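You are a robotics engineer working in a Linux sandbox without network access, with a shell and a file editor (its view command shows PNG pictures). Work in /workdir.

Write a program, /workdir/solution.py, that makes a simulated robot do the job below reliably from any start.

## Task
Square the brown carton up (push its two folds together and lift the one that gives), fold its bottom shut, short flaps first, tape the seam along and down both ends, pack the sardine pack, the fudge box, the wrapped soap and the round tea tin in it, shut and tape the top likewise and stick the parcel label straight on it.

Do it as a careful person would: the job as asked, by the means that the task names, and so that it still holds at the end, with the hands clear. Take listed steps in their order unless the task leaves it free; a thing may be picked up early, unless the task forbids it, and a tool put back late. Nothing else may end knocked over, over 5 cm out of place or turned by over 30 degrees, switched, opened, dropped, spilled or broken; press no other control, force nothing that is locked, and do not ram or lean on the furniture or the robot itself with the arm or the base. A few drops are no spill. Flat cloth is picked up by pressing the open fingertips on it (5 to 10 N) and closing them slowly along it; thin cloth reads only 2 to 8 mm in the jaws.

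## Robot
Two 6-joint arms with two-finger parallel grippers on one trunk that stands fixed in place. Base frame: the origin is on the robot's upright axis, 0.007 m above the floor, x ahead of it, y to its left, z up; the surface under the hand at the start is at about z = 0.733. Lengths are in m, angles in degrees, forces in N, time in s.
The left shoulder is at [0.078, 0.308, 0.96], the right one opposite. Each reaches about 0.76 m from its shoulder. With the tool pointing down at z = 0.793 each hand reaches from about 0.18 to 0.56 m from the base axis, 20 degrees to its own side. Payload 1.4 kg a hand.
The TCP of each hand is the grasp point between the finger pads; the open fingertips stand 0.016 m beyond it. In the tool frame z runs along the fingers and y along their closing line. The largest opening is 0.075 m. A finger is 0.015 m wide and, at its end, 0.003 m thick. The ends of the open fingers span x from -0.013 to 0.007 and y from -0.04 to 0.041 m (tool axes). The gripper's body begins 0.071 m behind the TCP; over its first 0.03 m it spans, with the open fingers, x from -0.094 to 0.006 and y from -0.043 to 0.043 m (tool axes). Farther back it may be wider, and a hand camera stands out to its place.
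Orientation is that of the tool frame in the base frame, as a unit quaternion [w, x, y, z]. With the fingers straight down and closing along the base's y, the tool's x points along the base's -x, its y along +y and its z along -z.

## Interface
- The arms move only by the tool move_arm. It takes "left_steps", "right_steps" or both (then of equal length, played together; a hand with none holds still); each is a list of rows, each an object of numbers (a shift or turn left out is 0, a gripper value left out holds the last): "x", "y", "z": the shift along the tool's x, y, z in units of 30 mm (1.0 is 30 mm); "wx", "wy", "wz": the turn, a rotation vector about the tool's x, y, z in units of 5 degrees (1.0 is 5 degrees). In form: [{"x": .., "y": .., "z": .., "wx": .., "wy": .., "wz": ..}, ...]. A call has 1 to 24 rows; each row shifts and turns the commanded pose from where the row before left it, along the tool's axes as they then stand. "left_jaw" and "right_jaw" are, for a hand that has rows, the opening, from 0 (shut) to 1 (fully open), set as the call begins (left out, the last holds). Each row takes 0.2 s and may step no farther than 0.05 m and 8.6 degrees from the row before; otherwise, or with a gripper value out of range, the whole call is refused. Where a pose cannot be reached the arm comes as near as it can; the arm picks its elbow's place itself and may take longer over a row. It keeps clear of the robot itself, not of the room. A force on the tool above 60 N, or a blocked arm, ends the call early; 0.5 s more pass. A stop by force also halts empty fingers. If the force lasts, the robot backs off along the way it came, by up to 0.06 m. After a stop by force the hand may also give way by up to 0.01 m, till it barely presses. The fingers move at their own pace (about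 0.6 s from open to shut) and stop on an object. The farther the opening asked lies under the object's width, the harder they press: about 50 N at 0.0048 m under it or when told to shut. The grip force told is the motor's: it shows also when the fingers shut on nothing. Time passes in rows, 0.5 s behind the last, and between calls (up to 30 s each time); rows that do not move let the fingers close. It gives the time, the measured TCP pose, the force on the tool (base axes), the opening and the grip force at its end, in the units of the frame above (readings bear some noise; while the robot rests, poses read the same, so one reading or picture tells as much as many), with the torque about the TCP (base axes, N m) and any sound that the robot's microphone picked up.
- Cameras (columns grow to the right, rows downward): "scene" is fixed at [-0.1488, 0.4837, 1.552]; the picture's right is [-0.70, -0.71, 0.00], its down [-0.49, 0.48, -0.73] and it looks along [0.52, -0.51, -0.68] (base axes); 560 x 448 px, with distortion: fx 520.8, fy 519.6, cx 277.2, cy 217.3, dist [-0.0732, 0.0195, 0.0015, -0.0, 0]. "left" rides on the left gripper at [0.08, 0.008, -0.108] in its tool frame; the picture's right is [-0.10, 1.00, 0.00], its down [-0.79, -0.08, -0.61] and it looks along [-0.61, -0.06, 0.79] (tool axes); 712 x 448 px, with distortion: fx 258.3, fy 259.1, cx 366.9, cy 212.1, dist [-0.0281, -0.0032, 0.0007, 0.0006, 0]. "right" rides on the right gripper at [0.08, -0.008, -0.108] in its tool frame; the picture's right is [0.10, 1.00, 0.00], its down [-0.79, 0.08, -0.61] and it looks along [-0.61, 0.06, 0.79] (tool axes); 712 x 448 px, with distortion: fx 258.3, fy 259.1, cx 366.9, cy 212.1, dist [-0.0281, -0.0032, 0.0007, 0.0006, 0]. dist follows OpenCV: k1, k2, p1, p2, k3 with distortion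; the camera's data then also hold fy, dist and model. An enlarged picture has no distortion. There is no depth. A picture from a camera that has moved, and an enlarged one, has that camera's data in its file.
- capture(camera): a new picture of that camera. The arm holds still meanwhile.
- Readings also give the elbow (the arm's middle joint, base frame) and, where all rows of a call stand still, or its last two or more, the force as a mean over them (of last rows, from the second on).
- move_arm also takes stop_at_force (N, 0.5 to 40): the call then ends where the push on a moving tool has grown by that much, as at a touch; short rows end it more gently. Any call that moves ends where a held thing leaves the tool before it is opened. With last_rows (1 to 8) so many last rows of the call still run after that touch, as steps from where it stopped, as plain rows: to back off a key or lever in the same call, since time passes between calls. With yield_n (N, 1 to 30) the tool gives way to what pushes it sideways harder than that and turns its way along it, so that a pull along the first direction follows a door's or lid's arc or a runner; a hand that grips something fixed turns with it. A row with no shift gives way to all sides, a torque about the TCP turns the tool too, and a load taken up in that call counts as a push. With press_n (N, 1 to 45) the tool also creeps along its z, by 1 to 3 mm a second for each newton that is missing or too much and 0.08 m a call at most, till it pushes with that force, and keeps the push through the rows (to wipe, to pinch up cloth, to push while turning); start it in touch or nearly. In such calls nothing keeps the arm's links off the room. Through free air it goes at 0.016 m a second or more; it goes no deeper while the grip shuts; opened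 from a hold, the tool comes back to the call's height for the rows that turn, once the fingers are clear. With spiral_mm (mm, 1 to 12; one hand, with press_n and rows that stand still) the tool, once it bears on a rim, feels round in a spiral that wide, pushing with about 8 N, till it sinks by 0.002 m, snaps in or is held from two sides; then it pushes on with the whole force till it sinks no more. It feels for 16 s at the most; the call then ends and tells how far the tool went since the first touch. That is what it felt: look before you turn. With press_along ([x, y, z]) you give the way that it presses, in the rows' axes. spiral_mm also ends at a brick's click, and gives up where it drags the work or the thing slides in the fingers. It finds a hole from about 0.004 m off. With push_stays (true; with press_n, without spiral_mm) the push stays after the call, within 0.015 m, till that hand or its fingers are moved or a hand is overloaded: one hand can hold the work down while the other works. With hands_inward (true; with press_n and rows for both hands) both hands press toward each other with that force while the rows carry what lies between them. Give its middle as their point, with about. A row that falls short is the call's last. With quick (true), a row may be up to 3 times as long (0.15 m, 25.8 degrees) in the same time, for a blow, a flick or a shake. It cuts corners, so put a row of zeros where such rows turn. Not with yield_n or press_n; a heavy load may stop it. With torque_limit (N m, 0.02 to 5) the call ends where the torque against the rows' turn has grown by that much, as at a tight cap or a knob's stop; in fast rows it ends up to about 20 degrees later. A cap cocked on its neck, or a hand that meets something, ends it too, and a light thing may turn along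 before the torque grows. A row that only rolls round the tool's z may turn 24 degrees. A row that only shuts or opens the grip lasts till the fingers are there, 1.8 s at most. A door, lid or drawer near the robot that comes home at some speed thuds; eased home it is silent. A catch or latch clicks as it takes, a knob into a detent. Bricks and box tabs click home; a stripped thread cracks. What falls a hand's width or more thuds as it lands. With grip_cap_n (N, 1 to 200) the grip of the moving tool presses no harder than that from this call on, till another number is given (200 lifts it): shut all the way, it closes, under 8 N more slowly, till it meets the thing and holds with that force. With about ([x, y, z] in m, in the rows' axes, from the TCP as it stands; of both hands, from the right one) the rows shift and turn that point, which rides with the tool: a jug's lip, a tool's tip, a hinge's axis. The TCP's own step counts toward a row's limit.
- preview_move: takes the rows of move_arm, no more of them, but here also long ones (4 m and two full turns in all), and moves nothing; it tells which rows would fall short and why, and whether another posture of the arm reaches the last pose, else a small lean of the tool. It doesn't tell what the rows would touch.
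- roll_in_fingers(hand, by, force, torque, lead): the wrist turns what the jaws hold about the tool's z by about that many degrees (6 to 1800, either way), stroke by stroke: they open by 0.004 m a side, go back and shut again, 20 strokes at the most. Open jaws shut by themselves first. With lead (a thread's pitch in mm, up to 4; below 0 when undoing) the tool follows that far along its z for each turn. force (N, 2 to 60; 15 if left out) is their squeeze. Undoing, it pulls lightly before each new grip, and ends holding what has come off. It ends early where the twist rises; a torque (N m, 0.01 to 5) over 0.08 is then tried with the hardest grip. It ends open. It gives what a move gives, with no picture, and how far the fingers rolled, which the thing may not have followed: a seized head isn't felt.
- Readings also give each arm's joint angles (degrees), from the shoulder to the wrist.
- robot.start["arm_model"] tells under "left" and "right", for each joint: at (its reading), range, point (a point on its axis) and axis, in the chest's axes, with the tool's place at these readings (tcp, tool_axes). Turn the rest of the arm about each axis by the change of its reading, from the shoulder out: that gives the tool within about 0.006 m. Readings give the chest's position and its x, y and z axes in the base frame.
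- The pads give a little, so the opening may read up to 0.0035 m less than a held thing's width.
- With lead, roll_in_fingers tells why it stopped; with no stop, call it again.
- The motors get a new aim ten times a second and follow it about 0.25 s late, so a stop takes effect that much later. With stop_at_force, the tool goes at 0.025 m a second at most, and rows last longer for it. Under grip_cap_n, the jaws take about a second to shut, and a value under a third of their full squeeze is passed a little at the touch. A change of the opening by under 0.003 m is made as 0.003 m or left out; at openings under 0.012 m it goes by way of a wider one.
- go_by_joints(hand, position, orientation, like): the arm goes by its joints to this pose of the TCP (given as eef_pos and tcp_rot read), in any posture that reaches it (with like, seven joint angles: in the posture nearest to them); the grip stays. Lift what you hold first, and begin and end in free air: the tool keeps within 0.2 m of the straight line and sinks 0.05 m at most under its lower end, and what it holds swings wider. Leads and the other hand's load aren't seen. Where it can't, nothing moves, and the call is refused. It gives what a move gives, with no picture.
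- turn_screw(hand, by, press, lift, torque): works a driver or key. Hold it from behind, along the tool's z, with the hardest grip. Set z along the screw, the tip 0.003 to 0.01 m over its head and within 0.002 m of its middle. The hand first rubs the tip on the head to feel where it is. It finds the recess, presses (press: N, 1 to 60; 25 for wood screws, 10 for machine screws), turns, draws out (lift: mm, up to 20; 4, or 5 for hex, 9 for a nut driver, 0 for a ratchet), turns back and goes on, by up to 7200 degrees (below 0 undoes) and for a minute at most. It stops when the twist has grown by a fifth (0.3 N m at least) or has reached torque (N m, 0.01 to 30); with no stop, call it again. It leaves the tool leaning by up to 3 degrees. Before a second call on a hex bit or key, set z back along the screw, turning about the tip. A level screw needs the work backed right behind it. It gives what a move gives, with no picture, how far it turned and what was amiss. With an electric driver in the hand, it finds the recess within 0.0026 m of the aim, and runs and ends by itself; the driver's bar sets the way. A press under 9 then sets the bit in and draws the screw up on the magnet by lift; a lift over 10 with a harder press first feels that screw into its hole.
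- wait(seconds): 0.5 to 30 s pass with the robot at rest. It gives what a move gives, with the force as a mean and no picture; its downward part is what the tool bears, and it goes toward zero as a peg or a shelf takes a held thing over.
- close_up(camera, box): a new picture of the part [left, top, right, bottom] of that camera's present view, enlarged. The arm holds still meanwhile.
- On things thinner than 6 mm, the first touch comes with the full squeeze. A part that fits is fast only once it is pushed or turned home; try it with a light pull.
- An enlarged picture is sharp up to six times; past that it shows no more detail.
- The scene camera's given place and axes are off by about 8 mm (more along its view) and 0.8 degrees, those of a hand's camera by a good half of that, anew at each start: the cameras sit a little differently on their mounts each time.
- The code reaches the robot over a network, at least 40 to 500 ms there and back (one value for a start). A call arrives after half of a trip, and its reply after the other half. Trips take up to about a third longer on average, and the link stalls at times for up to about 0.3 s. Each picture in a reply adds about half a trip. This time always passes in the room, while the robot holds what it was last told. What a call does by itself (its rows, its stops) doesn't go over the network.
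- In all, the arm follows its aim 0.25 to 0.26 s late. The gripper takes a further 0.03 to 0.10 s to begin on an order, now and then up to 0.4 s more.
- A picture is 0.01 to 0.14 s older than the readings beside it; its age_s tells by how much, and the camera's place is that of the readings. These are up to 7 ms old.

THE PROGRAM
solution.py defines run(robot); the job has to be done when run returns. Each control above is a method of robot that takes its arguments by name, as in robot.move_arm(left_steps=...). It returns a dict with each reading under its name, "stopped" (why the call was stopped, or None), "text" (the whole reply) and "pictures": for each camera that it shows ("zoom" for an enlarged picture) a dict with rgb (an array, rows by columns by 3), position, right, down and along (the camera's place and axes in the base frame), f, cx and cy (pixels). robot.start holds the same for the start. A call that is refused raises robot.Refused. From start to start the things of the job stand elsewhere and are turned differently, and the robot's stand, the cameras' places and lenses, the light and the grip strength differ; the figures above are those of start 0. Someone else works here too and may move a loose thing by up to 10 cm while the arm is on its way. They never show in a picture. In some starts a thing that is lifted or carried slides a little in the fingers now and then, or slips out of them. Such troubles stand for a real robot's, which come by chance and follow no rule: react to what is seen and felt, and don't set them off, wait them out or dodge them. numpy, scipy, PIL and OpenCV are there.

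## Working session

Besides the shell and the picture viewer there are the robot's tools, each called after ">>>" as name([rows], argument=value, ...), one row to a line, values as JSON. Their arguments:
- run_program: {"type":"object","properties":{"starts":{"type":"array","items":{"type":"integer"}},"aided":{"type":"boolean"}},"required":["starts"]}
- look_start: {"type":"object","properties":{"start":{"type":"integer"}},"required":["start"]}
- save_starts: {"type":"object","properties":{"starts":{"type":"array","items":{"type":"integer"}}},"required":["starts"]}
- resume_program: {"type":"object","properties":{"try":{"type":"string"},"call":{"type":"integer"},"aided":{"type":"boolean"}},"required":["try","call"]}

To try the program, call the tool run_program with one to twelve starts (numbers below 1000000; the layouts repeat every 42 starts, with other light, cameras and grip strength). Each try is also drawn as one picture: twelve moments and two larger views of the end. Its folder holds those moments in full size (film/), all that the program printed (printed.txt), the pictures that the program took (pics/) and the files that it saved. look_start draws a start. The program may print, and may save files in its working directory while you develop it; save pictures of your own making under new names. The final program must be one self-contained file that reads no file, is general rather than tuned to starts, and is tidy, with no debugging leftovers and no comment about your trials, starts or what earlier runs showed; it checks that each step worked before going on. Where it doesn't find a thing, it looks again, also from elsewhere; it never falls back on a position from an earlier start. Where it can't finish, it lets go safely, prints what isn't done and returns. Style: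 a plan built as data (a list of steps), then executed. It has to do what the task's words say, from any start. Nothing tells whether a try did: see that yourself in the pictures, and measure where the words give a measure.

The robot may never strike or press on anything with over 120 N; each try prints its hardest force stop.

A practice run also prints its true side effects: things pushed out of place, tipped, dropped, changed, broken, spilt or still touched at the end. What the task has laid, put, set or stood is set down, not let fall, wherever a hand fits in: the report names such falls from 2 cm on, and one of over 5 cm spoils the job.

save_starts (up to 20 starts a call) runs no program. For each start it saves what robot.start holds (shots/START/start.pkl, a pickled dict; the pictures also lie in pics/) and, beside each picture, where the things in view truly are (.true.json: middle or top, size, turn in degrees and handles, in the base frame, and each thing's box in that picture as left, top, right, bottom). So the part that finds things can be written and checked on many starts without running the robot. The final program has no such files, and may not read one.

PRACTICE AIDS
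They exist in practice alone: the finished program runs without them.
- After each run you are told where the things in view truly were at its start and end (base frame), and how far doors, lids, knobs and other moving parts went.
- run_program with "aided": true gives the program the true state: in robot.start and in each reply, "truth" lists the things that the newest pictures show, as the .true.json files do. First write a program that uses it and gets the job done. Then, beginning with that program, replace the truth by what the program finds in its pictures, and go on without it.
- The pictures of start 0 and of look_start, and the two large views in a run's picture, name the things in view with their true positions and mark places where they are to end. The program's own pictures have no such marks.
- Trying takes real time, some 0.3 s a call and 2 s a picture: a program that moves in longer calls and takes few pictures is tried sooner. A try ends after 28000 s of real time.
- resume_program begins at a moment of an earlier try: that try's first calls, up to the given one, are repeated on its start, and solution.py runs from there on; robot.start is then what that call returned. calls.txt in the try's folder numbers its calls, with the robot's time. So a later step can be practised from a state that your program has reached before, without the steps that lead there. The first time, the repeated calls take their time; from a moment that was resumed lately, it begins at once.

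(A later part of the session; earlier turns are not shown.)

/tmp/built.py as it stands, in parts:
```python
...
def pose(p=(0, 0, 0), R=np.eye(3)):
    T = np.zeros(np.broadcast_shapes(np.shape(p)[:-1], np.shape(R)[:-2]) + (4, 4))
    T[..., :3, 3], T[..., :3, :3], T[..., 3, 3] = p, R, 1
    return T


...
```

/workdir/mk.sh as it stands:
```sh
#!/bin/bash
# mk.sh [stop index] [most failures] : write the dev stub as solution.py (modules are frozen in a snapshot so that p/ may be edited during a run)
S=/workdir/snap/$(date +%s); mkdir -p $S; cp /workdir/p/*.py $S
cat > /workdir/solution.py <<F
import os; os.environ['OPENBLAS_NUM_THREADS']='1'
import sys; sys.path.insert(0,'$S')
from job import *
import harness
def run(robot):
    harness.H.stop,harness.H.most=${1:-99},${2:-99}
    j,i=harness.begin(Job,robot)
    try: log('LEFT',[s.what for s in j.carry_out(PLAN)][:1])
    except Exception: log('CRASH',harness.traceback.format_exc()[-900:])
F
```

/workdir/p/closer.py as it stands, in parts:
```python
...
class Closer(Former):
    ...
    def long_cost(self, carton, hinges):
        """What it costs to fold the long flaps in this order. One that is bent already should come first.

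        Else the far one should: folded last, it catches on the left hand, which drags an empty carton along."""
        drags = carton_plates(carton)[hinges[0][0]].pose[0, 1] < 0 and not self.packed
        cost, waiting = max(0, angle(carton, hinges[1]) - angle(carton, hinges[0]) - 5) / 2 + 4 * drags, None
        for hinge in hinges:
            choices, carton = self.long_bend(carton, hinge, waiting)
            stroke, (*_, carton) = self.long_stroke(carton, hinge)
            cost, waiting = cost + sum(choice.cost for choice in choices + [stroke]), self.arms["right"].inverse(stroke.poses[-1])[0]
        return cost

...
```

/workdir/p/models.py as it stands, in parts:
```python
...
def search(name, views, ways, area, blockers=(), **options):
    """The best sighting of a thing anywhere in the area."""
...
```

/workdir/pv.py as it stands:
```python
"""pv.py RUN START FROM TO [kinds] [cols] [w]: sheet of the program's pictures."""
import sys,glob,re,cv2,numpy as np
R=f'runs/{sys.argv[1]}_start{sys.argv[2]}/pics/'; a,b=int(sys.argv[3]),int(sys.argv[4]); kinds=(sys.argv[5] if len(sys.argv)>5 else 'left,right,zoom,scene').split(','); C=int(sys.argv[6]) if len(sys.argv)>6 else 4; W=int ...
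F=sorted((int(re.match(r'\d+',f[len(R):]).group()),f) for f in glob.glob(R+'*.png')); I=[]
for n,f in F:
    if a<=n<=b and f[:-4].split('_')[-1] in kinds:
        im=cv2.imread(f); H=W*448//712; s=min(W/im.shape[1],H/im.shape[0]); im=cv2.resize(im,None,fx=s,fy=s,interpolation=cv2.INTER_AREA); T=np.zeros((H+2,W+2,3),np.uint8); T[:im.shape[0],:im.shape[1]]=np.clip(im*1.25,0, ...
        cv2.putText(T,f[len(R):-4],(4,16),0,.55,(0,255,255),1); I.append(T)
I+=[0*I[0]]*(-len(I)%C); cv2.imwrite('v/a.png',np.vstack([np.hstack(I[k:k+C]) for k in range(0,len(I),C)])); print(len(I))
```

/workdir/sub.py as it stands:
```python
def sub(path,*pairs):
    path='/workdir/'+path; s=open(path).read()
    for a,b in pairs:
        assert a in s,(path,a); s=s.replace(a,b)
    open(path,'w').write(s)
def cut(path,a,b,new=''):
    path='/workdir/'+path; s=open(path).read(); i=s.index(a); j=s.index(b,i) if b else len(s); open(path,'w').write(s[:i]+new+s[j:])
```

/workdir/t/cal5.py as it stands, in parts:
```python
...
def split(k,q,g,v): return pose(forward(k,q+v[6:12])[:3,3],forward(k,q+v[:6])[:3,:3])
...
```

View /workdir/v/a.png

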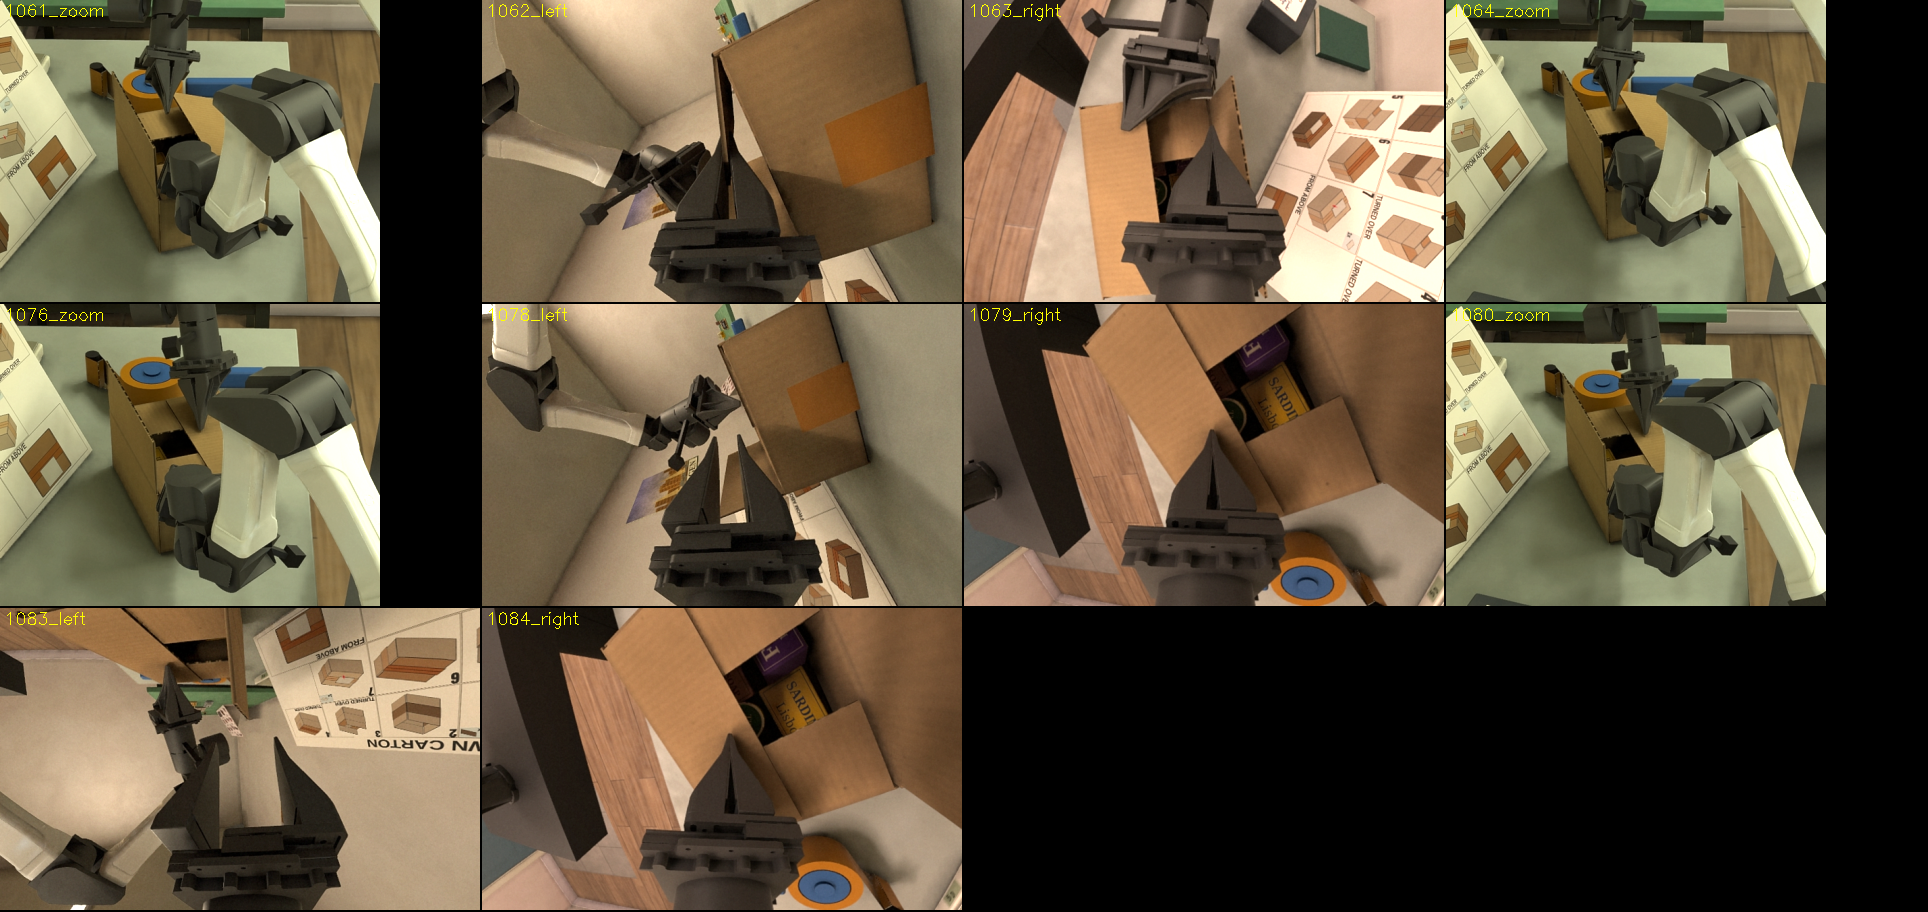

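```bash
cd /workdir; python3 pv.py 131 98 1090 1126 left,right,zoom 3 620
```

```text
9
```

View /workdir/v/a.png

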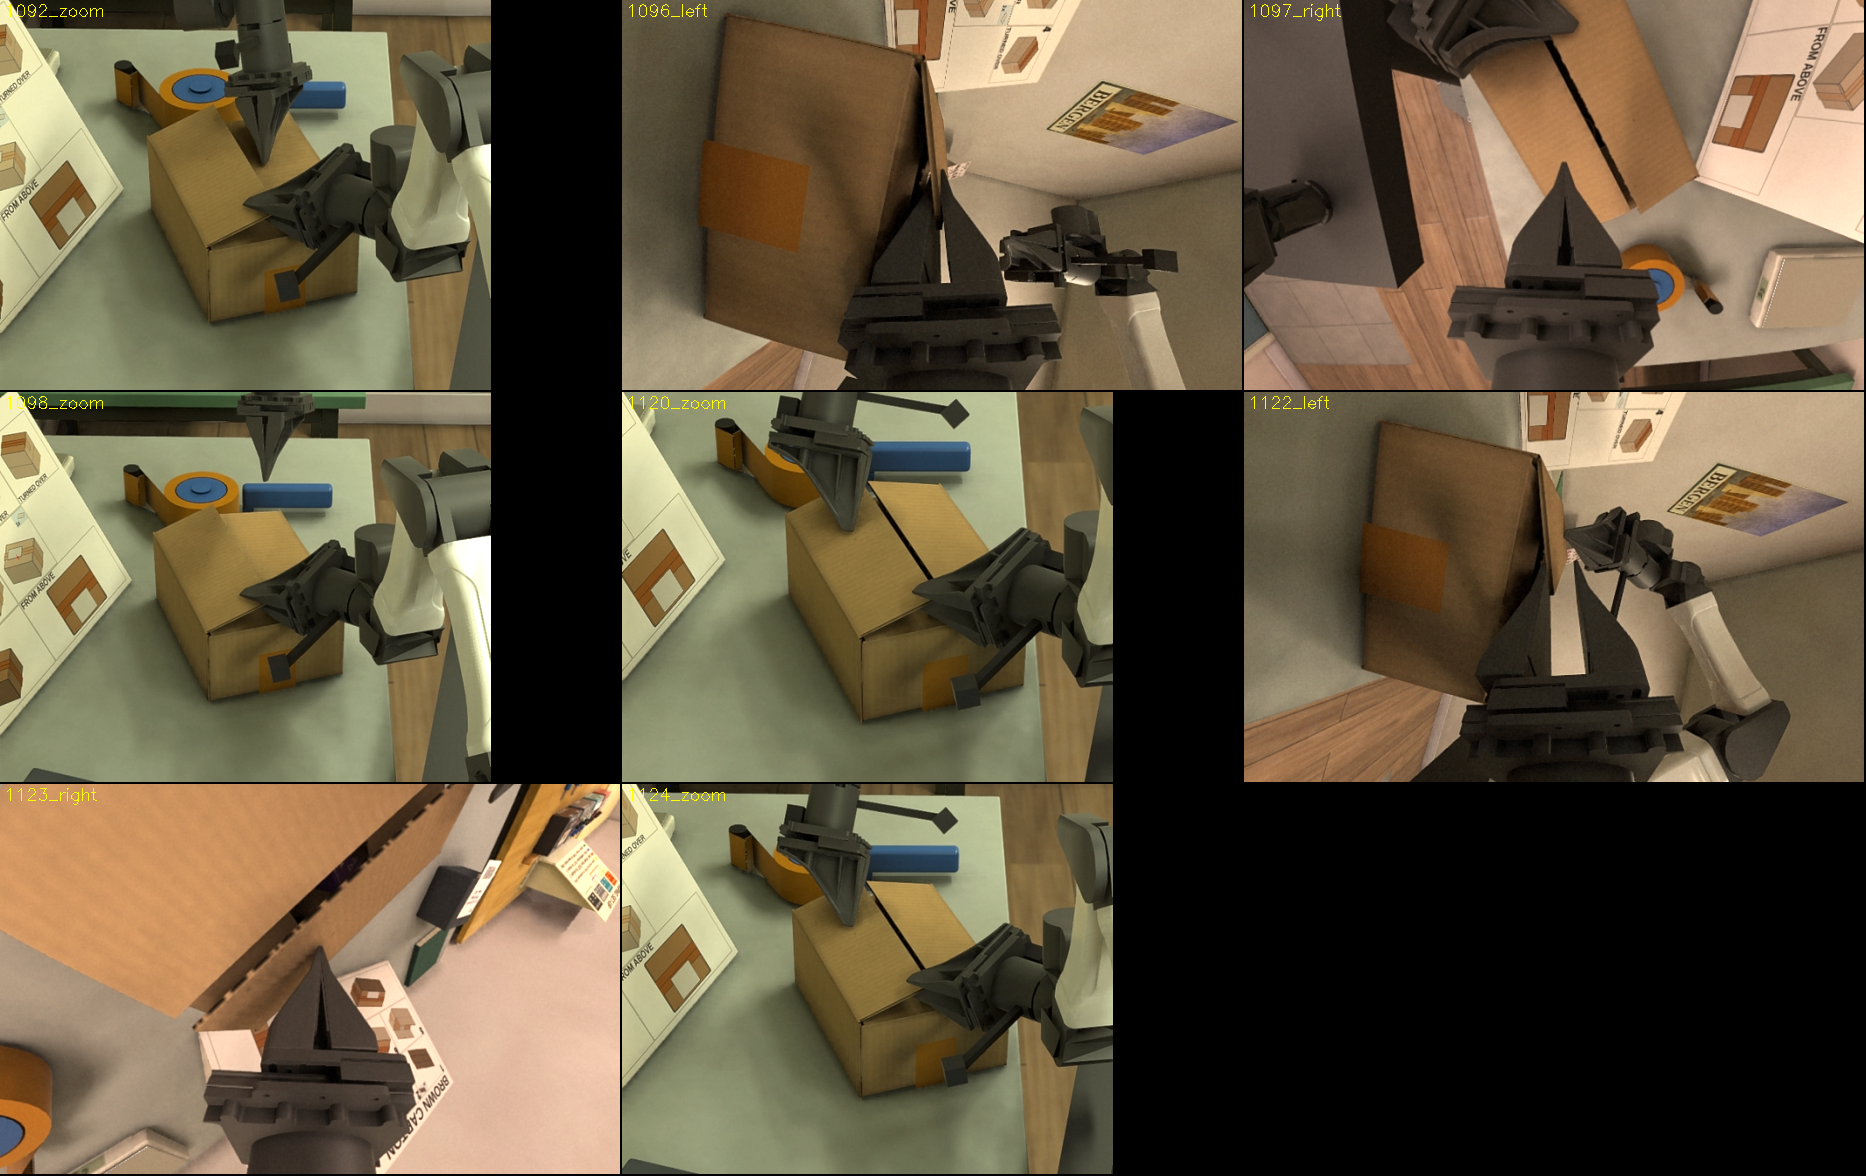

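```bash
cd /workdir; cat > t/drag.py <<'E'
import re,glob,sys,numpy as np,math
rows=[]
for f in sorted(sum([glob.glob(f'/workdir/runs/{r}_start*/log.txt') for r in sys.argv[1:]],[])):
    L=open(f).read().split('\n'); name=f.split('/')[-2]; cur=None; k=0
    for l in L:
        l=re.sub(' +',' ',l)
        if 'STEP' in l or 'FAILED' in l:
            if 'FAILED fold_long' in l and rows and rows[-1]['name']==name: rows[-1]['fail']=l[l.index('fold_long')+10:][:30]
            k=0; cur=None
        m=re.match(r'\d+ long \((\w+) (\w+)\) (.*)',l)
        if m: k+=1; cur=dict(name=name,wall=m[1],end=m[2],k=k,cost=[float(x) for x in re.findall(r'\((?:l|r|left|right) ([\d.]+)',m[3])],n=int(l.split()[0])); rows.append(cur)
        m=re.search(r'TRUE \[ ?(-?\d+) (-?\d+) (-?\d+)\] yaw (-?\d+) roll (-?\d+)',l)
        if m and cur is not None:
            p=np.array([int(m[1]),int(m[2])]); yaw=int(m[4]); roll=int(m[5])
            if '(bent' in l:
                cur['p0']=p; ny=np.array([-math.sin(math.radians(yaw)),math.cos(math.radians(yaw))])*(1 if abs(roll)<90 else -1)
                cur['far']=(ny[0]>0)==(cur['wall']=='back')
            elif re.match(r'\d+ \(91\)',l) and 'p0' in cur: cur['d']=round(float(np.linalg.norm(p-cur['p0'])))
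for end in ('bottom','top'):
  for k in (1,2):
    for far in (True,False):
        R=[r for r in rows if r['end']==end and r['k']==k and r.get('far')==far]
        print(end,k,'far' if far else 'near',len(R),'drag',sorted(r['d'] for r in R if 'd' in r)[-14:],'cost',np.round(np.percentile([max(r['cost']) for r in R if r['cost']] or [0],[50,90,100]),1),[(r['name'],r['fail']) for r in R if 'fail' in r])
print([(r['name'],r['end'],r['k'],r['fail']) for r in rows if 'fail' in r and 'far' not in r])
E
python3 t/drag.py 127 128 129 130 131
```

```text
bottom 1 far 49 drag [6, 6, 6, 6, 6, 6, 7, 7, 8, 8, 9, 9, 9, 10] cost [4.2 6.9 8. ] []
bottom 1 near 3 drag [2, 6, 7] cost [4.3 5.2 5.5] []
bottom 2 far 3 drag [12, 13, 39] cost [1.7 5.8 6.8] []
bottom 2 near 49 drag [9, 9, 9, 9, 9, 9, 9, 9, 10, 10, 11, 11, 13, 18] cost [1.3 1.5 1.7] [('127_start35', 'the right arm cannot go that w'), ('130_start72', 'the right arm cannot go that w')]
top 1 far 21 drag [0, 0, 0, 1, 1, 1, 1, 1, 2, 2, 3, 4, 6, 60] cost [3.6 4.2 4.4] []
top 1 near 27 drag [1, 1, 1, 1, 1, 1, 1, 1, 1, 1, 2, 2, 3, 4] cost [4.1 4.3 4.4] []
top 2 far 28 drag [14, 14, 15, 17, 19, 24, 26, 26, 31, 34, 37, 44, 72, 75] cost [1.5 1.8 1.9] [('131_start98', 'the long flaps sprang back too')]
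top 2 near 21 drag [3, 4, 4, 5, 5, 6, 7, 7, 8, 8, 10, 10, 13, 16] cost [1.5 1.8 2.6] []
[('127_start36', 'bottom', 1, 'the right hand lacks reach or '), ('127_start36', 'bottom', 1, 'the right hand lacks reach or '), ('127_start36', 'bottom', 1, 'the right hand lacks reach or '), ('127_start36', 'bottom', 1, 'the right hand lacks reach or '), ('127_start36', 'bottom', 1, 'the right hand lacks reach or '), ('127_start36', 'bottom', 1, 'the right hand lacks reach or '), ('130_start72', 'bottom', 1, 'the right hand lacks reach or '), ('130_start72', 'bottom', 1, 'the right hand lacks reach or '), ('130_start72', 'bottom', 1, 'the right hand lacks reach or '), ('130_start72', 'bottom', 1, 'the carton was moved (fold_lon'), ('130_start72', 'bottom', 1, 'the carton was moved (fold_lon')]
```

```bash
cd /workdir; cat > e1.py <<'E'
from sub import *
sub('p/closer.py',("which drags an empty carton along","which drags the carton along"),(".pose[0, 1] < 0 and not self.packed",".pose[0, 1] < 0"))
E
PYTHONPATH=. python3 e1.py; cd t; time OPENBLAS_NUM_THREADS=1 python3 smoke.py 2>&1 | cut -c1-170 | tail -32; cd ..; ./mk.sh 99 8; for r in runs/12[0-9]_start* runs/130_start*; do rm -rf $r/pics $r/shot*.pkl $r/o*.jpg; done; for s in 2 3 4 7 8 9 10 11 12 13 16 20 21 22 23 24 25 27 28 31; do echo -n "$s:$((s+210)) "; done
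```

```text
clear_fold ok; lay_handy ok; open_up: the left hand lacks reach or room; square ok; crease_short ok; set_for_folding ok; fold_short ok; fold_long ok; set_for_taping ok; t
 pack CRASH ['pack:96', 'look_inside:27'] 'NoneType' object is not subscriptable
; take_label: the jaws shut on something thicker than the label; 
 lay_label CRASH ['lay_label:91', 'label_way:16'] 'NoneType' object has no attribute 'pose'
; 
 press_label CRASH ['press_label:124', 'refit:106', 'fit:167'] object of type 'NoneType' has no len()
; the jaws missed the tape gun; the jaws missed the tape gun; the jaws missed the tape gun; haul ok
2:212 3:213 4:214 7:217 8:218 9:219 10:220 11:221 12:222 13:223 16:226 20:230 21:231 22:232 23:233 24:234 25:235 27:237 28:238 31:241 
real	0m55.923s
user	0m53.855s
sys	0m1.916s
```

>>> run_program(starts=[212,213,217,219,220,221,223,226,230,232,234,241], aided=true)

```text
start 212: the program ran to its end; ended at 800 s after 538 calls; force stops 0; side effects: none; picture: runs/133_start212/film.png
truly, at the start (base frame, m): brown carton middle [0.299, -0.274, 0.742], turned -106.0 degrees; sardine pack middle [0.385, 0.076, 0.753], turned 143.0 degrees; brown carton inside top [0.256, -0.262, 0.829], turned -106.0 degrees; fudge box middle [0.291, -0.024, 0.759], turned -29.0 degrees; wrapped soap middle [0.435, -0.055, 0.754], turned -154.0 degrees; round tea tin middle [0.533, 0.146, 0.761], turned 78.0 degrees; parcel label middle [0.547, -0.093, 0.816], turned -105.0 degrees; brown carton left wall middle [0.309, -0.24, 0.749], turned to 2.0 degrees (shut 90.0, open 0.0); brown carton left bottom flap middle [0.222, -0.215, 0.749], turned to 0.0 degrees (shut 90.0, open 0.0); brown carton front bottom flap middle [0.209, -0.248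, 0.742], turned to 0.0 degrees (shut 90.0, open 0.0); brown carton left top flap middle [0.395, -0.265, 0.749], turned to 0.0 degrees (shut 90.0, open 0.0); brown carton front top flap middle [0.389, -0.3, 0.742], turned to 0.0 degrees (shut 90.0, open 0.0); brown carton back wall middle [0.252, -0.437, 0.752], turned to 178.0 degrees (shut 90.0, open 0.0); brown carton back bottom flap middle [0.161, -0.411, 0.752], turned to 0.0 degrees (shut 90.0, open 0.0); brown carton right wall middle [0.242, -0.471, 0.745], turned to 2.0 degrees (shut 90.0, open 0.0); brown carton back top flap middle [0.342, -0.463, 0.752], turned to 0.0 degrees (shut 90.0, open 0.0)
truly, at the end (base frame, m): brown carton middle [0.299, -0.106, 0.742], turned -88.0 degrees; sardine pack middle [0.385, 0.077, 0.753], turned 145.0 degrees; brown carton inside top [0.255, -0.108, 0.829], turned -88.0 degrees; fudge box middle [0.267, 0.071, 0.759], turned 31.0 degrees; wrapped soap middle [0.447, 0.122, 0.754], turned 0.0 degrees; round tea tin middle [0.533, 0.146, 0.761], turned 78.0 degrees; parcel label middle [0.547, -0.093, 0.816], turned -105.0 degrees; brown carton back bottom flap middle [0.21, -0.234, 0.869], turned to -8.7 degrees (shut 90.0, open 0.0); brown carton back wall middle [0.304, -0.23, 0.862], turned to 136.8 degrees (shut 90.0, open 0.0); brown carton right bottom flap middle [0.216, -0.293, 0.801], turned to 0.4 degrees (shut 90.0, open 0.0); brown carton back top flap middle [0.398, -0.227, 0.862], turned to 0.2 degrees (shut 90.0, open 0.0); brown carton right wall middle [0.306, -0.29, 0.801], turned to 43.2 degrees (shut 90.0, open 0.0); brown carton right top flap middle [0.396, -0.286, 0.801], turned to -0.2 degrees (shut 90.0, open 0.0); brown carton left bottom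 flap middle [0.207, -0.051, 0.803], turned to 1.1 degrees (shut 90.0, open 0.0); brown carton left wall middle [0.297, -0.047, 0.804], turned to 43.2 degrees (shut 90.0, open 0.0); brown carton front bottom flap middle [0.205, -0.11, 0.743], turned to 0.9 degrees (shut 90.0, open 0.0)
truly, parts that move: brown carton left wall turns from 90 (shut) to 0 (open) degrees: 2 at the start, 2 to 101.4 on the way, 43.2 at the end; brown carton left bottom flap turns from 90 (shut) to 0 (open) degrees: 0 at the start, 0 to 7.6 on the way, 1.1 at the end; brown carton front bottom flap turns from 90 (shut) to 0 (open) degrees: 0 at the start, 0 to 1.2 on the way, 0.9 at the end; brown carton left top flap turns from 90 (shut) to 0 (open) degrees: 0 at the start, 0 to 2.2 on the way, 1.6 at the end; brown carton front top flap turns from 90 (shut) to 0 (open) degrees: 0 at the start, 0 to 2.1 on the way, 0.4 at the end; brown carton back wall turns from 90 (shut) to 0 (open) degrees: 178 at the start, 78.6 to 178 on the way, 136.8 at the end; brown carton back bottom flap turns from 90 (shut) to 0 (open) degrees: 0 at the start, -24.1 to 0 on the way, -8.7 at the end; brown carton right wall turns from 90 (shut) to 0 (open) degrees: 2 at the start, 2 to 101.4 on the way, 43.2 at the end
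Could not open the carton and stand it up: the left hand was held up.
Could not open the carton and stand it up: the left hand lacks reach or room.
Could not open the carton and stand it up: the left hand lacks reach or room.
Could not open the carton and stand it up: the left hand lacks reach or room.
Could not open the carton and stand it up: the left hand lacks reach or room.
Could not open the carton and stand it up: the left hand lacks reach or room.

start 213: the program ran to its end; ended at 1853 s after 1407 calls; force stops 0; side effects: none; picture: runs/133_start213/film.png
truly, at the start (base frame, m): brown carton middle [0.308, -0.283, 0.743], turned -82.0 degrees; sardine pack middle [0.36, 0.131, 0.754], turned 136.0 degrees; brown carton inside top [0.264, -0.289, 0.83], turned -82.0 degrees; fudge box middle [0.373, -0.08, 0.759], turned -121.0 degrees; wrapped soap middle [0.287, -0.016, 0.755], turned 72.0 degrees; round tea tin middle [0.508, 0.089, 0.76], turned -80.0 degrees; parcel label middle [0.537, -0.078, 0.816], turned -112.0 degrees; brown carton left wall middle [0.303, -0.248, 0.75], turned to 2.0 degrees (shut 90.0, open 0.0); brown carton left bottom flap middle [0.214, -0.26, 0.75], turned to 0.0 degrees (shut 90.0, open 0.0); brown carton front bottom flap middle [0.215, -0.295, 0.743], turned to 0.0 degrees (shut 90.0, open 0.0); brown carton left top flap middle [0.392, -0.236, 0.75], turned to 0.0 degrees (shut 90.0, open 0.0); brown carton front top flap middle [0.401, -0.27, 0.743], turned to 0.0 degrees (shut 90.0, open 0.0); brown carton back wall middle [0.331, -0.451, 0.753], turned to 178.0 degrees (shut 90.0, open 0.0); brown carton back bottom flap middle [0.238, -0.464, 0.753], turned to 0.0 degrees (shut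 90.0, open 0.0); brown carton back top flap middle [0.424, -0.438, 0.753], turned to 0.0 degrees (shut 90.0, open 0.0); label feeder middle [0.561, -0.087, 0.779], turned -112.0 degrees
truly, at the end (base frame, m): brown carton middle [0.445, -0.157, 0.793], turned -48.0 degrees; parcel label middle [0.383, -0.22, 0.846], turned -137.0 degrees; brown carton back top flap middle [0.348, -0.244, 0.844], turned to 90.2 degrees (shut 90.0, open 0.0); brown carton back wall middle [0.316, -0.273, 0.793], turned to 89.9 degrees (shut 90.0, open 0.0); brown carton right top flap middle [0.433, -0.274, 0.84], turned to 89.9 degrees (shut 90.0, open 0.0); brown carton right wall middle [0.462, -0.306, 0.793], turned to 90.1 degrees (shut 90.0, open 0.0); brown carton front top flap middle [0.413, -0.186, 0.844], turned to 90.2 degrees (shut 90.0, open 0.0); brown carton left top flap middle [0.328, -0.157, 0.84], turned to 89.9 degrees (shut 90.0, open 0.0); brown carton left wall middle [0.299, -0.124, 0.793], turned to 90.1 degrees (shut 90.0, open 0.0); carton leaflet middle [0.693, -0.417, 0.874], turned -94.0 degrees; label feeder middle [0.561, -0.088, 0.779], turned -112.0 degrees; blue tape gun middle [0.35, -0.771, 0.77], turned 1.0 degrees
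truly, parts that move: brown carton left wall turns from 90 (shut) to 0 (open) degrees: 2 at the start, 2 to 135 on the way, 90.1 at the end; brown carton left bottom flap turns from 90 (shut) to 0 (open) degrees: 0 at the start, -1.3 to 139.7 on the way, 89.7 at the end; brown carton front bottom flap turns from 90 (shut) to 0 (open) degrees: 0 at the start, -4.5 to 90.3 on the way, 90 at the end; brown carton left top flap turns from 90 (shut) to 0 (open) degrees: 0 at the start, 0 to 118.7 on the way, 89.9 at the end; brown carton front top flap turns from 90 (shut) to 0 (open) degrees: 0 at the start, -0.3 to 90.3 on the way, 90.2 at the end; brown carton back wall turns from 90 (shut) to 0 (open) degrees: 178 at the start, 45 to 178 on the way, 89.9 at the end; brown carton back bottom flap turns from 90 (shut) to 0 (open) degrees: 0 at the start, -15.8 to 90.3 on the way, 90 at the end; brown carton back top flap turns from 90 (shut) to 0 (open) degrees: 0 at the start, -20.1 to 90.3 on the way, 90.2 at the end

start 217: the program ran to its end; ended at 2373 s after 1422 calls; force stops 0; side effects: none; picture: runs/133_start217/film.png
truly, at the start (base frame, m): brown carton middle [0.462, -0.329, 0.738], turned -98.0 degrees; sardine pack middle [0.411, 0.12, 0.75], turned 166.0 degrees; brown carton inside top [0.418, -0.323, 0.825], turned -98.0 degrees; fudge box middle [0.409, -0.11, 0.754], turned 57.0 degrees; wrapped soap middle [0.446, 0.002, 0.75], turned -86.0 degrees; round tea tin middle [0.287, -0.148, 0.756], turned -127.0 degrees; parcel label middle [0.557, -0.031, 0.812], turned -104.0 degrees; brown carton left bottom flap middle [0.378, -0.282, 0.745], turned to 0.0 degrees (shut 90.0, open 0.0); brown carton front bottom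 flap middle [0.369, -0.316, 0.738], turned to 0.0 degrees (shut 90.0, open 0.0); brown carton left wall middle [0.467, -0.294, 0.745], turned to 2.0 degrees (shut 90.0, open 0.0); brown carton back bottom flap middle [0.345, -0.484, 0.748], turned to 0.0 degrees (shut 90.0, open 0.0); brown carton back wall middle [0.438, -0.497, 0.748], turned to 178.0 degrees (shut 90.0, open 0.0); brown carton right bottom flap middle [0.344, -0.519, 0.741], turned to -0.0 degrees (shut 90.0, open 0.0); brown carton left top flap middle [0.556, -0.307, 0.745], turned to 0.0 degrees (shut 90.0, open 0.0); brown carton front top flap middle [0.555, -0.343, 0.738], turned to 0.0 degrees (shut 90.0, open 0.0); brown carton right wall middle [0.433, -0.532, 0.741], turned to 2.0 degrees (shut 90.0, open 0.0)
truly, at the end (base frame, m): brown carton middle [0.486, -0.159, 0.789], turned -51.0 degrees; parcel label middle [0.415, -0.213, 0.841], turned -140.0 degrees; brown carton back top flap middle [0.384, -0.24, 0.839], turned to 90.2 degrees (shut 90.0, open 0.0); brown carton back wall middle [0.35, -0.267, 0.789], turned to 90.1 degrees (shut 90.0, open 0.0); brown carton right top flap middle [0.467, -0.274, 0.836], turned to 89.9 degrees (shut 90.0, open 0.0); brown carton left top flap middle [0.369, -0.151, 0.836], turned to 89.9 degrees (shut 90.0, open 0.0); brown carton front top flap middle [0.452, -0.186, 0.839], turned to 90.2 degrees (shut 90.0, open 0.0); label feeder middle [0.583, -0.038, 0.774], turned -104.0 degrees; brown carton right wall middle [0.494, -0.308, 0.789], turned to 89.9 degrees (shut 90.0, open 0.0); brown carton left wall middle [0.342, -0.118, 0.789], turned to 89.9 degrees (shut 90.0, open 0.0); brown carton back bottom flap middle [0.384, -0.24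, 0.738], turned to 90.0 degrees (shut 90.0, open 0.0); blue tape gun middle [0.337, -0.734, 0.765], turned 7.0 degrees
truly, parts that move: brown carton left bottom flap turns from 90 (shut) to 0 (open) degrees: 0 at the start, -0.4 to 139.2 on the way, 89.7 at the end; brown carton front bottom flap turns from 90 (shut) to 0 (open) degrees: 0 at the start, -2.1 to 90.3 on the way, 90 at the end; brown carton left wall turns from 90 (shut) to 0 (open) degrees: 2 at the start, 2 to 133.8 on the way, 89.9 at the end; brown carton back bottom flap turns from 90 (shut) to 0 (open) degrees: 0 at the start, -7.6 to 90.3 on the way, 90 at the end; brown carton back wall turns from 90 (shut) to 0 (open) degrees: 178 at the start, 46.2 to 178 on the way, 90.1 at the end; brown carton right bottom flap turns from 90 (shut) to 0 (open) degrees: -0 at the start, -0.6 to 132.6 on the way, 89.7 at the end; brown carton left top flap turns from 90 (shut) to 0 (open) degrees: 0 at the start, 0 to 123.8 on the way, 89.9 at the end; brown carton front top flap turns from 90 (shut) to 0 (open) degrees: 0 at the start, -0.6 to 90.3 on the way, 90.2 at the end

start 219: the program ran to its end; ended at 2265 s after 1625 calls; force stops 0; side effects: none; picture: runs/133_start219/film.png
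truly, at the start (base frame, m): brown carton middle [0.442, -0.023, 0.742], turned -98.0 degrees; sardine pack middle [0.343, 0.222, 0.754], turned -174.0 degrees; brown carton inside top [0.398, -0.016, 0.829], turned -98.0 degrees; fudge box middle [0.32, 0.341, 0.76], turned 26.0 degrees; wrapped soap middle [0.438, 0.256, 0.755], turned -89.0 degrees; round tea tin middle [0.519, 0.308, 0.76], turned -158.0 degrees; parcel label middle [0.58, 0.167, 0.815], turned -56.0 degrees; brown carton back bottom flap middle [0.325, -0.178, 0.752], turned to 0.0 degrees (shut 90.0, open 0.0); brown carton front bottom flap middle [0.349, -0.01, 0.742], turned to 0.0 degrees (shut 90.0, open 0.0); brown carton left bottom flap middle [0.358, 0.025, 0.749], turned to 0.0 degrees (shut 90.0, open 0.0); brown carton right bottom flap middle [0.324, -0.213, 0.745], turned to -0.0 degrees (shut 90.0, open 0.0); brown carton back wall middle [0.418, -0.191, 0.752], turned to 178.0 degrees (shut 90.0, open 0.0); brown carton left wall middle [0.447, 0.012, 0.749], turned to 2.0 degrees (shut 90.0, open 0.0); brown carton right wall middle [0.413, -0.226, 0.745], turned to 2.0 degrees (shut 90.0, open 0.0); brown carton back top flap middle [0.511, -0.204, 0.752], turned to 0.0 degrees (shut 90.0, open 0.0); brown carton front top flap middle [0.535, -0.036, 0.742], turned to 0.0 degrees (shut 90.0, open 0.0)
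truly, at the end (base frame, m): brown carton middle [0.488, -0.15, 0.793], turned -50.0 degrees; parcel label middle [0.427, -0.2, 0.845], turned -140.0 degrees; brown carton back top flap middle [0.389, -0.235, 0.843], turned to 90.2 degrees (shut 90.0, open 0.0); brown carton back wall middle [0.356, -0.263, 0.793], turned to 90.1 degrees (shut 90.0, open 0.0); brown carton right top flap middle [0.473, -0.267, 0.84], turned to 89.9 degrees (shut 90.0, open 0.0); brown carton left top flap middle [0.371, -0.147, 0.84], turned to 89.9 degrees (shut 90.0, open 0.0); brown carton left wall middle [0.343, -0.114, 0.793], turned to 89.9 degrees (shut 90.0, open 0.0); brown carton right wall middle [0.501, -0.3, 0.793], turned to 89.9 degrees (shut 90.0, open 0.0); brown carton front top flap middle [0.455, -0.178, 0.843], turned to 90.2 degrees (shut 90.0, open 0.0); label feeder middle [0.601, 0.181, 0.778], turned -56.0 degrees; blue tape gun middle [0.529, -0.525, 0.769], turned 37.0 degrees; carton leaflet middle [0.726, -0.145, 0.873], turned -90.0 degrees
truly, parts that move: brown carton back bottom flap turns from 90 (shut) to 0 (open) degrees: 0 at the start, -17.4 to 90.3 on the way, 90 at the end; brown carton front bottom flap turns from 90 (shut) to 0 (open) degrees: 0 at the start, -2.4 to 90.3 on the way, 90 at the end; brown carton left bottom flap turns from 90 (shut) to 0 (open) degrees: 0 at the start, -0.3 to 140.1 on the way, 89.7 at the end; brown carton right bottom flap turns from 90 (shut) to 0 (open) degrees: -0 at the start, -2 to 127.7 on the way, 89.7 at the end; brown carton back wall turns from 90 (shut) to 0 (open) degrees: 178 at the start, 45 to 178 on the way, 90.1 at the end; brown carton left wall turns from 90 (shut) to 0 (open) degrees: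 2 at the start, 2 to 135 on the way, 89.9 at the end; brown carton right wall turns from 90 (shut) to 0 (open) degrees: 2 at the start, 2 to 135 on the way, 89.9 at the end; brown carton back top flap turns from 90 (shut) to 0 (open) degrees: 0 at the start, -21.7 to 90.3 on the way, 90.2 at the end
Could not tape the bottom: the tape gun's roller left its way.
Could not pack the tea tin: the right hand lacks reach or room.
Could not fold the long top flaps: the jaws missed the flap.
Could not set the carton handy for taping: the carton is not where it was put.

start 220: the program ran to its end; ended at 2120 s after 1533 calls; force stops 0; side effects: none; picture: runs/133_start220/film.png
truly, at the start (base frame, m): brown carton middle [0.467, -0.163, 0.742], turned -55.0 degrees; sardine pack middle [0.395, 0.126, 0.755], turned 79.0 degrees; brown carton inside top [0.43, -0.188, 0.829], turned -55.0 degrees; fudge box middle [0.271, 0.103, 0.758], turned 62.0 degrees; wrapped soap middle [0.321, 0.257, 0.755], turned 180.0 degrees; round tea tin middle [0.405, 0.012, 0.761], turned 96.0 degrees; parcel label middle [0.517, 0.122, 0.816], turned -54.0 degrees; brown carton left bottom flap middle [0.373, -0.186, 0.749], turned to 0.0 degrees (shut 90.0, open 0.0); brown carton front bottom flap middle [0.39, -0.217, 0.742], turned to 0.0 degrees (shut 90.0, open 0.0); brown carton left wall middle [0.447, -0.134, 0.749], turned to 2.0 degrees (shut 90.0, open 0.0); brown carton left top flap middle [0.52, -0.082, 0.749], turned to 0.0 degrees (shut 90.0, open 0.0); brown carton front top flap middle [0.544, -0.109, 0.742], turned to 0.0 degrees (shut 90.0, open 0.0); brown carton back bottom flap middle [0.488, -0.356, 0.752], turned to 0.0 degrees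 (shut 90.0, open 0.0); brown carton back wall middle [0.565, -0.302, 0.752], turned to 178.0 degrees (shut 90.0, open 0.0); brown carton right bottom flap middle [0.511, -0.382, 0.745], turned to -0.0 degrees (shut 90.0, open 0.0); brown carton right wall middle [0.585, -0.33, 0.745], turned to 2.0 degrees (shut 90.0, open 0.0)
truly, at the end (base frame, m): brown carton middle [0.488, -0.146, 0.793], turned -49.0 degrees; parcel label middle [0.421, -0.203, 0.845], turned -140.0 degrees; brown carton back top flap middle [0.389, -0.232, 0.843], turned to 90.2 degrees (shut 90.0, open 0.0); brown carton back wall middle [0.357, -0.26, 0.793], turned to 90.0 degrees (shut 90.0, open 0.0); brown carton right top flap middle [0.474, -0.263, 0.84], turned to 89.9 degrees (shut 90.0, open 0.0); brown carton left top flap middle [0.37, -0.144, 0.84], turned to 89.9 degrees (shut 90.0, open 0.0); brown carton left wall middle [0.342, -0.112, 0.793], turned to 90.0 degrees (shut 90.0, open 0.0); label feeder middle [0.538, 0.138, 0.778], turned -54.0 degrees; brown carton back bottom flap middle [0.389, -0.232, 0.742], turned to 90.0 degrees (shut 90.0, open 0.0); brown carton right wall middle [0.502, -0.295, 0.793], turned to 90.0 degrees (shut 90.0, open 0.0); brown carton front top flap middle [0.455, -0.175, 0.843], turned to 90.2 degrees (shut 90.0, open 0.0); blue tape gun middle [0.547, -0.571, 0.769], turned 2.0 degrees
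truly, parts that move: brown carton left bottom flap turns from 90 (shut) to 0 (open) degrees: 0 at the start, -0.9 to 136.2 on the way, 89.7 at the end; brown carton front bottom flap turns from 90 (shut) to 0 (open) degrees: 0 at the start, -3.6 to 90.3 on the way, 90 at the end; brown carton left wall turns from 90 (shut) to 0 (open) degrees: 2 at the start, 2 to 135 on the way, 90 at the end; brown carton left top flap turns from 90 (shut) to 0 (open) degrees: 0 at the start, -3.1 to 116 on the way, 89.9 at the end; brown carton front top flap turns from 90 (shut) to 0 (open) degrees: 0 at the start, -0.8 to 90.3 on the way, 90.2 at the end; brown carton back bottom flap turns from 90 (shut) to 0 (open) degrees: 0 at the start, -17.8 to 90.3 on the way, 90 at the end; brown carton back wall turns from 90 (shut) to 0 (open) degrees: 178 at the start, 45 to 178 on the way, 90 at the end; brown carton right bottom flap turns from 90 (shut) to 0 (open) degrees: -0 at the start, -1.5 to 129.8 on the way, 89.7 at the end
Could not open the carton and stand it up: a fingertip met something above the table.

start 221: the program ran to its end; ended at 2033 s after 1373 calls; force stops 0; side effects: none; picture: runs/133_start221/film.png
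truly, at the start (base frame, m): sardine pack middle [0.382, 0.255, 0.746], turned -39.0 degrees; brown carton inside top [0.455, -0.103, 0.82], turned -84.0 degrees; fudge box middle [0.406, 0.13, 0.75], turned -41.0 degrees; wrapped soap middle [0.509, 0.232, 0.745], turned 94.0 degrees; round tea tin middle [0.312, 0.078, 0.751], turned 33.0 degrees; parcel label middle [0.598, 0.173, 0.807], turned -84.0 degrees; brown carton left bottom flap middle [0.406, -0.072, 0.741], turned to 0.0 degrees (shut 90.0, open 0.0); brown carton front bottom flap middle [0.406, -0.108, 0.734], turned to 0.0 degrees (shut 90.0, open 0.0); brown carton left wall middle [0.496, -0.063, 0.741], turned to 2.0 degrees (shut 90.0, open 0.0); brown carton back bottom flap middle [0.423, -0.277, 0.744], turned to 0.0 degrees (shut 90.0, open 0.0); brown carton right bottom flap middle [0.43, -0.311, 0.737], turned to -0.0 degrees (shut 90.0, open 0.0); brown carton left top flap middle [0.585, -0.054, 0.741], turned to 0.0 degrees (shut 90.0, open 0.0); brown carton back wall middle [0.516, -0.267, 0.744], turned to 178.0 degrees (shut 90.0, open 0.0); brown carton front top flap middle [0.592, -0.089, 0.734], turned to 0.0 degrees (shut 90.0, open 0.0); brown carton right wall middle [0.519, -0.303, 0.737], turned to 2.0 degrees (shut 90.0, open 0.0); brown carton back top flap middle [0.609, -0.258, 0.744], turned to 0.0 degrees (shut 90.0, open 0.0)
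truly, at the end (base frame, m): brown carton middle [0.516, -0.134, 0.784], turned -52.0 degrees; parcel label middle [0.448, -0.189, 0.837], turned -143.0 degrees; brown carton back top flap middle [0.413, -0.214, 0.835], turned to 90.2 degrees (shut 90.0, open 0.0); brown carton back wall middle [0.379, -0.241, 0.784], turned to 90.1 degrees (shut 90.0, open 0.0); brown carton right top flap middle [0.496, -0.249, 0.831], turned to 89.9 degrees (shut 90.0, open 0.0); brown carton left top flap middle [0.4, -0.125, 0.831], turned to 89.9 degrees (shut 90.0, open 0.0); brown carton left wall middle [0.373, -0.091, 0.784], turned to 89.9 degrees (shut 90.0, open 0.0); brown carton right wall middle [0.523, -0.283, 0.784], turned to 89.9 degrees (shut 90.0, open 0.0); brown carton back bottom flap middle [0.413, -0.214, 0.734], turned to 90.0 degrees (shut 90.0, open 0.0); brown carton front top flap middle [0.482, -0.16, 0.835], turned to 90.2 degrees (shut 90.0, open 0.0); label feeder middle [0.624, 0.175, 0.769], turned -84.0 degrees; blue tape gun middle [0.555, -0.558, 0.761], turned 27.0 degrees
truly, parts that move: brown carton left bottom flap turns from 90 (shut) to 0 (open) degrees: 0 at the start, -2 to 136.4 on the way, 89.7 at the end; brown carton front bottom flap turns from 90 (shut) to 0 (open) degrees: 0 at the start, -1.6 to 90.3 on the way, 90 at the end; brown carton left wall turns from 90 (shut) to 0 (open) degrees: 2 at the start, 2 to 135 on the way, 89.9 at the end; brown carton back bottom flap turns from 90 (shut) to 0 (open) degrees: 0 at the start, -18.2 to 90.3 on the way, 90 at the end; brown carton right bottom flap turns from 90 (shut) to 0 (open) degrees: -0 at the start, -1.6 to 128.5 on the way, 89.7 at the end; brown carton left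 top flap turns from 90 (shut) to 0 (open) degrees: 0 at the start, 0 to 124.7 on the way, 89.9 at the end; brown carton back wall turns from 90 (shut) to 0 (open) degrees: 178 at the start, 45 to 178 on the way, 90.1 at the end; brown carton front top flap turns from 90 (shut) to 0 (open) degrees: 0 at the start, 0 to 90.3 on the way, 90.2 at the end

start 223: the program ran to its end; ended at 1999 s after 1563 calls; force stops 0; side effects: none; picture: runs/133_start223/film.png
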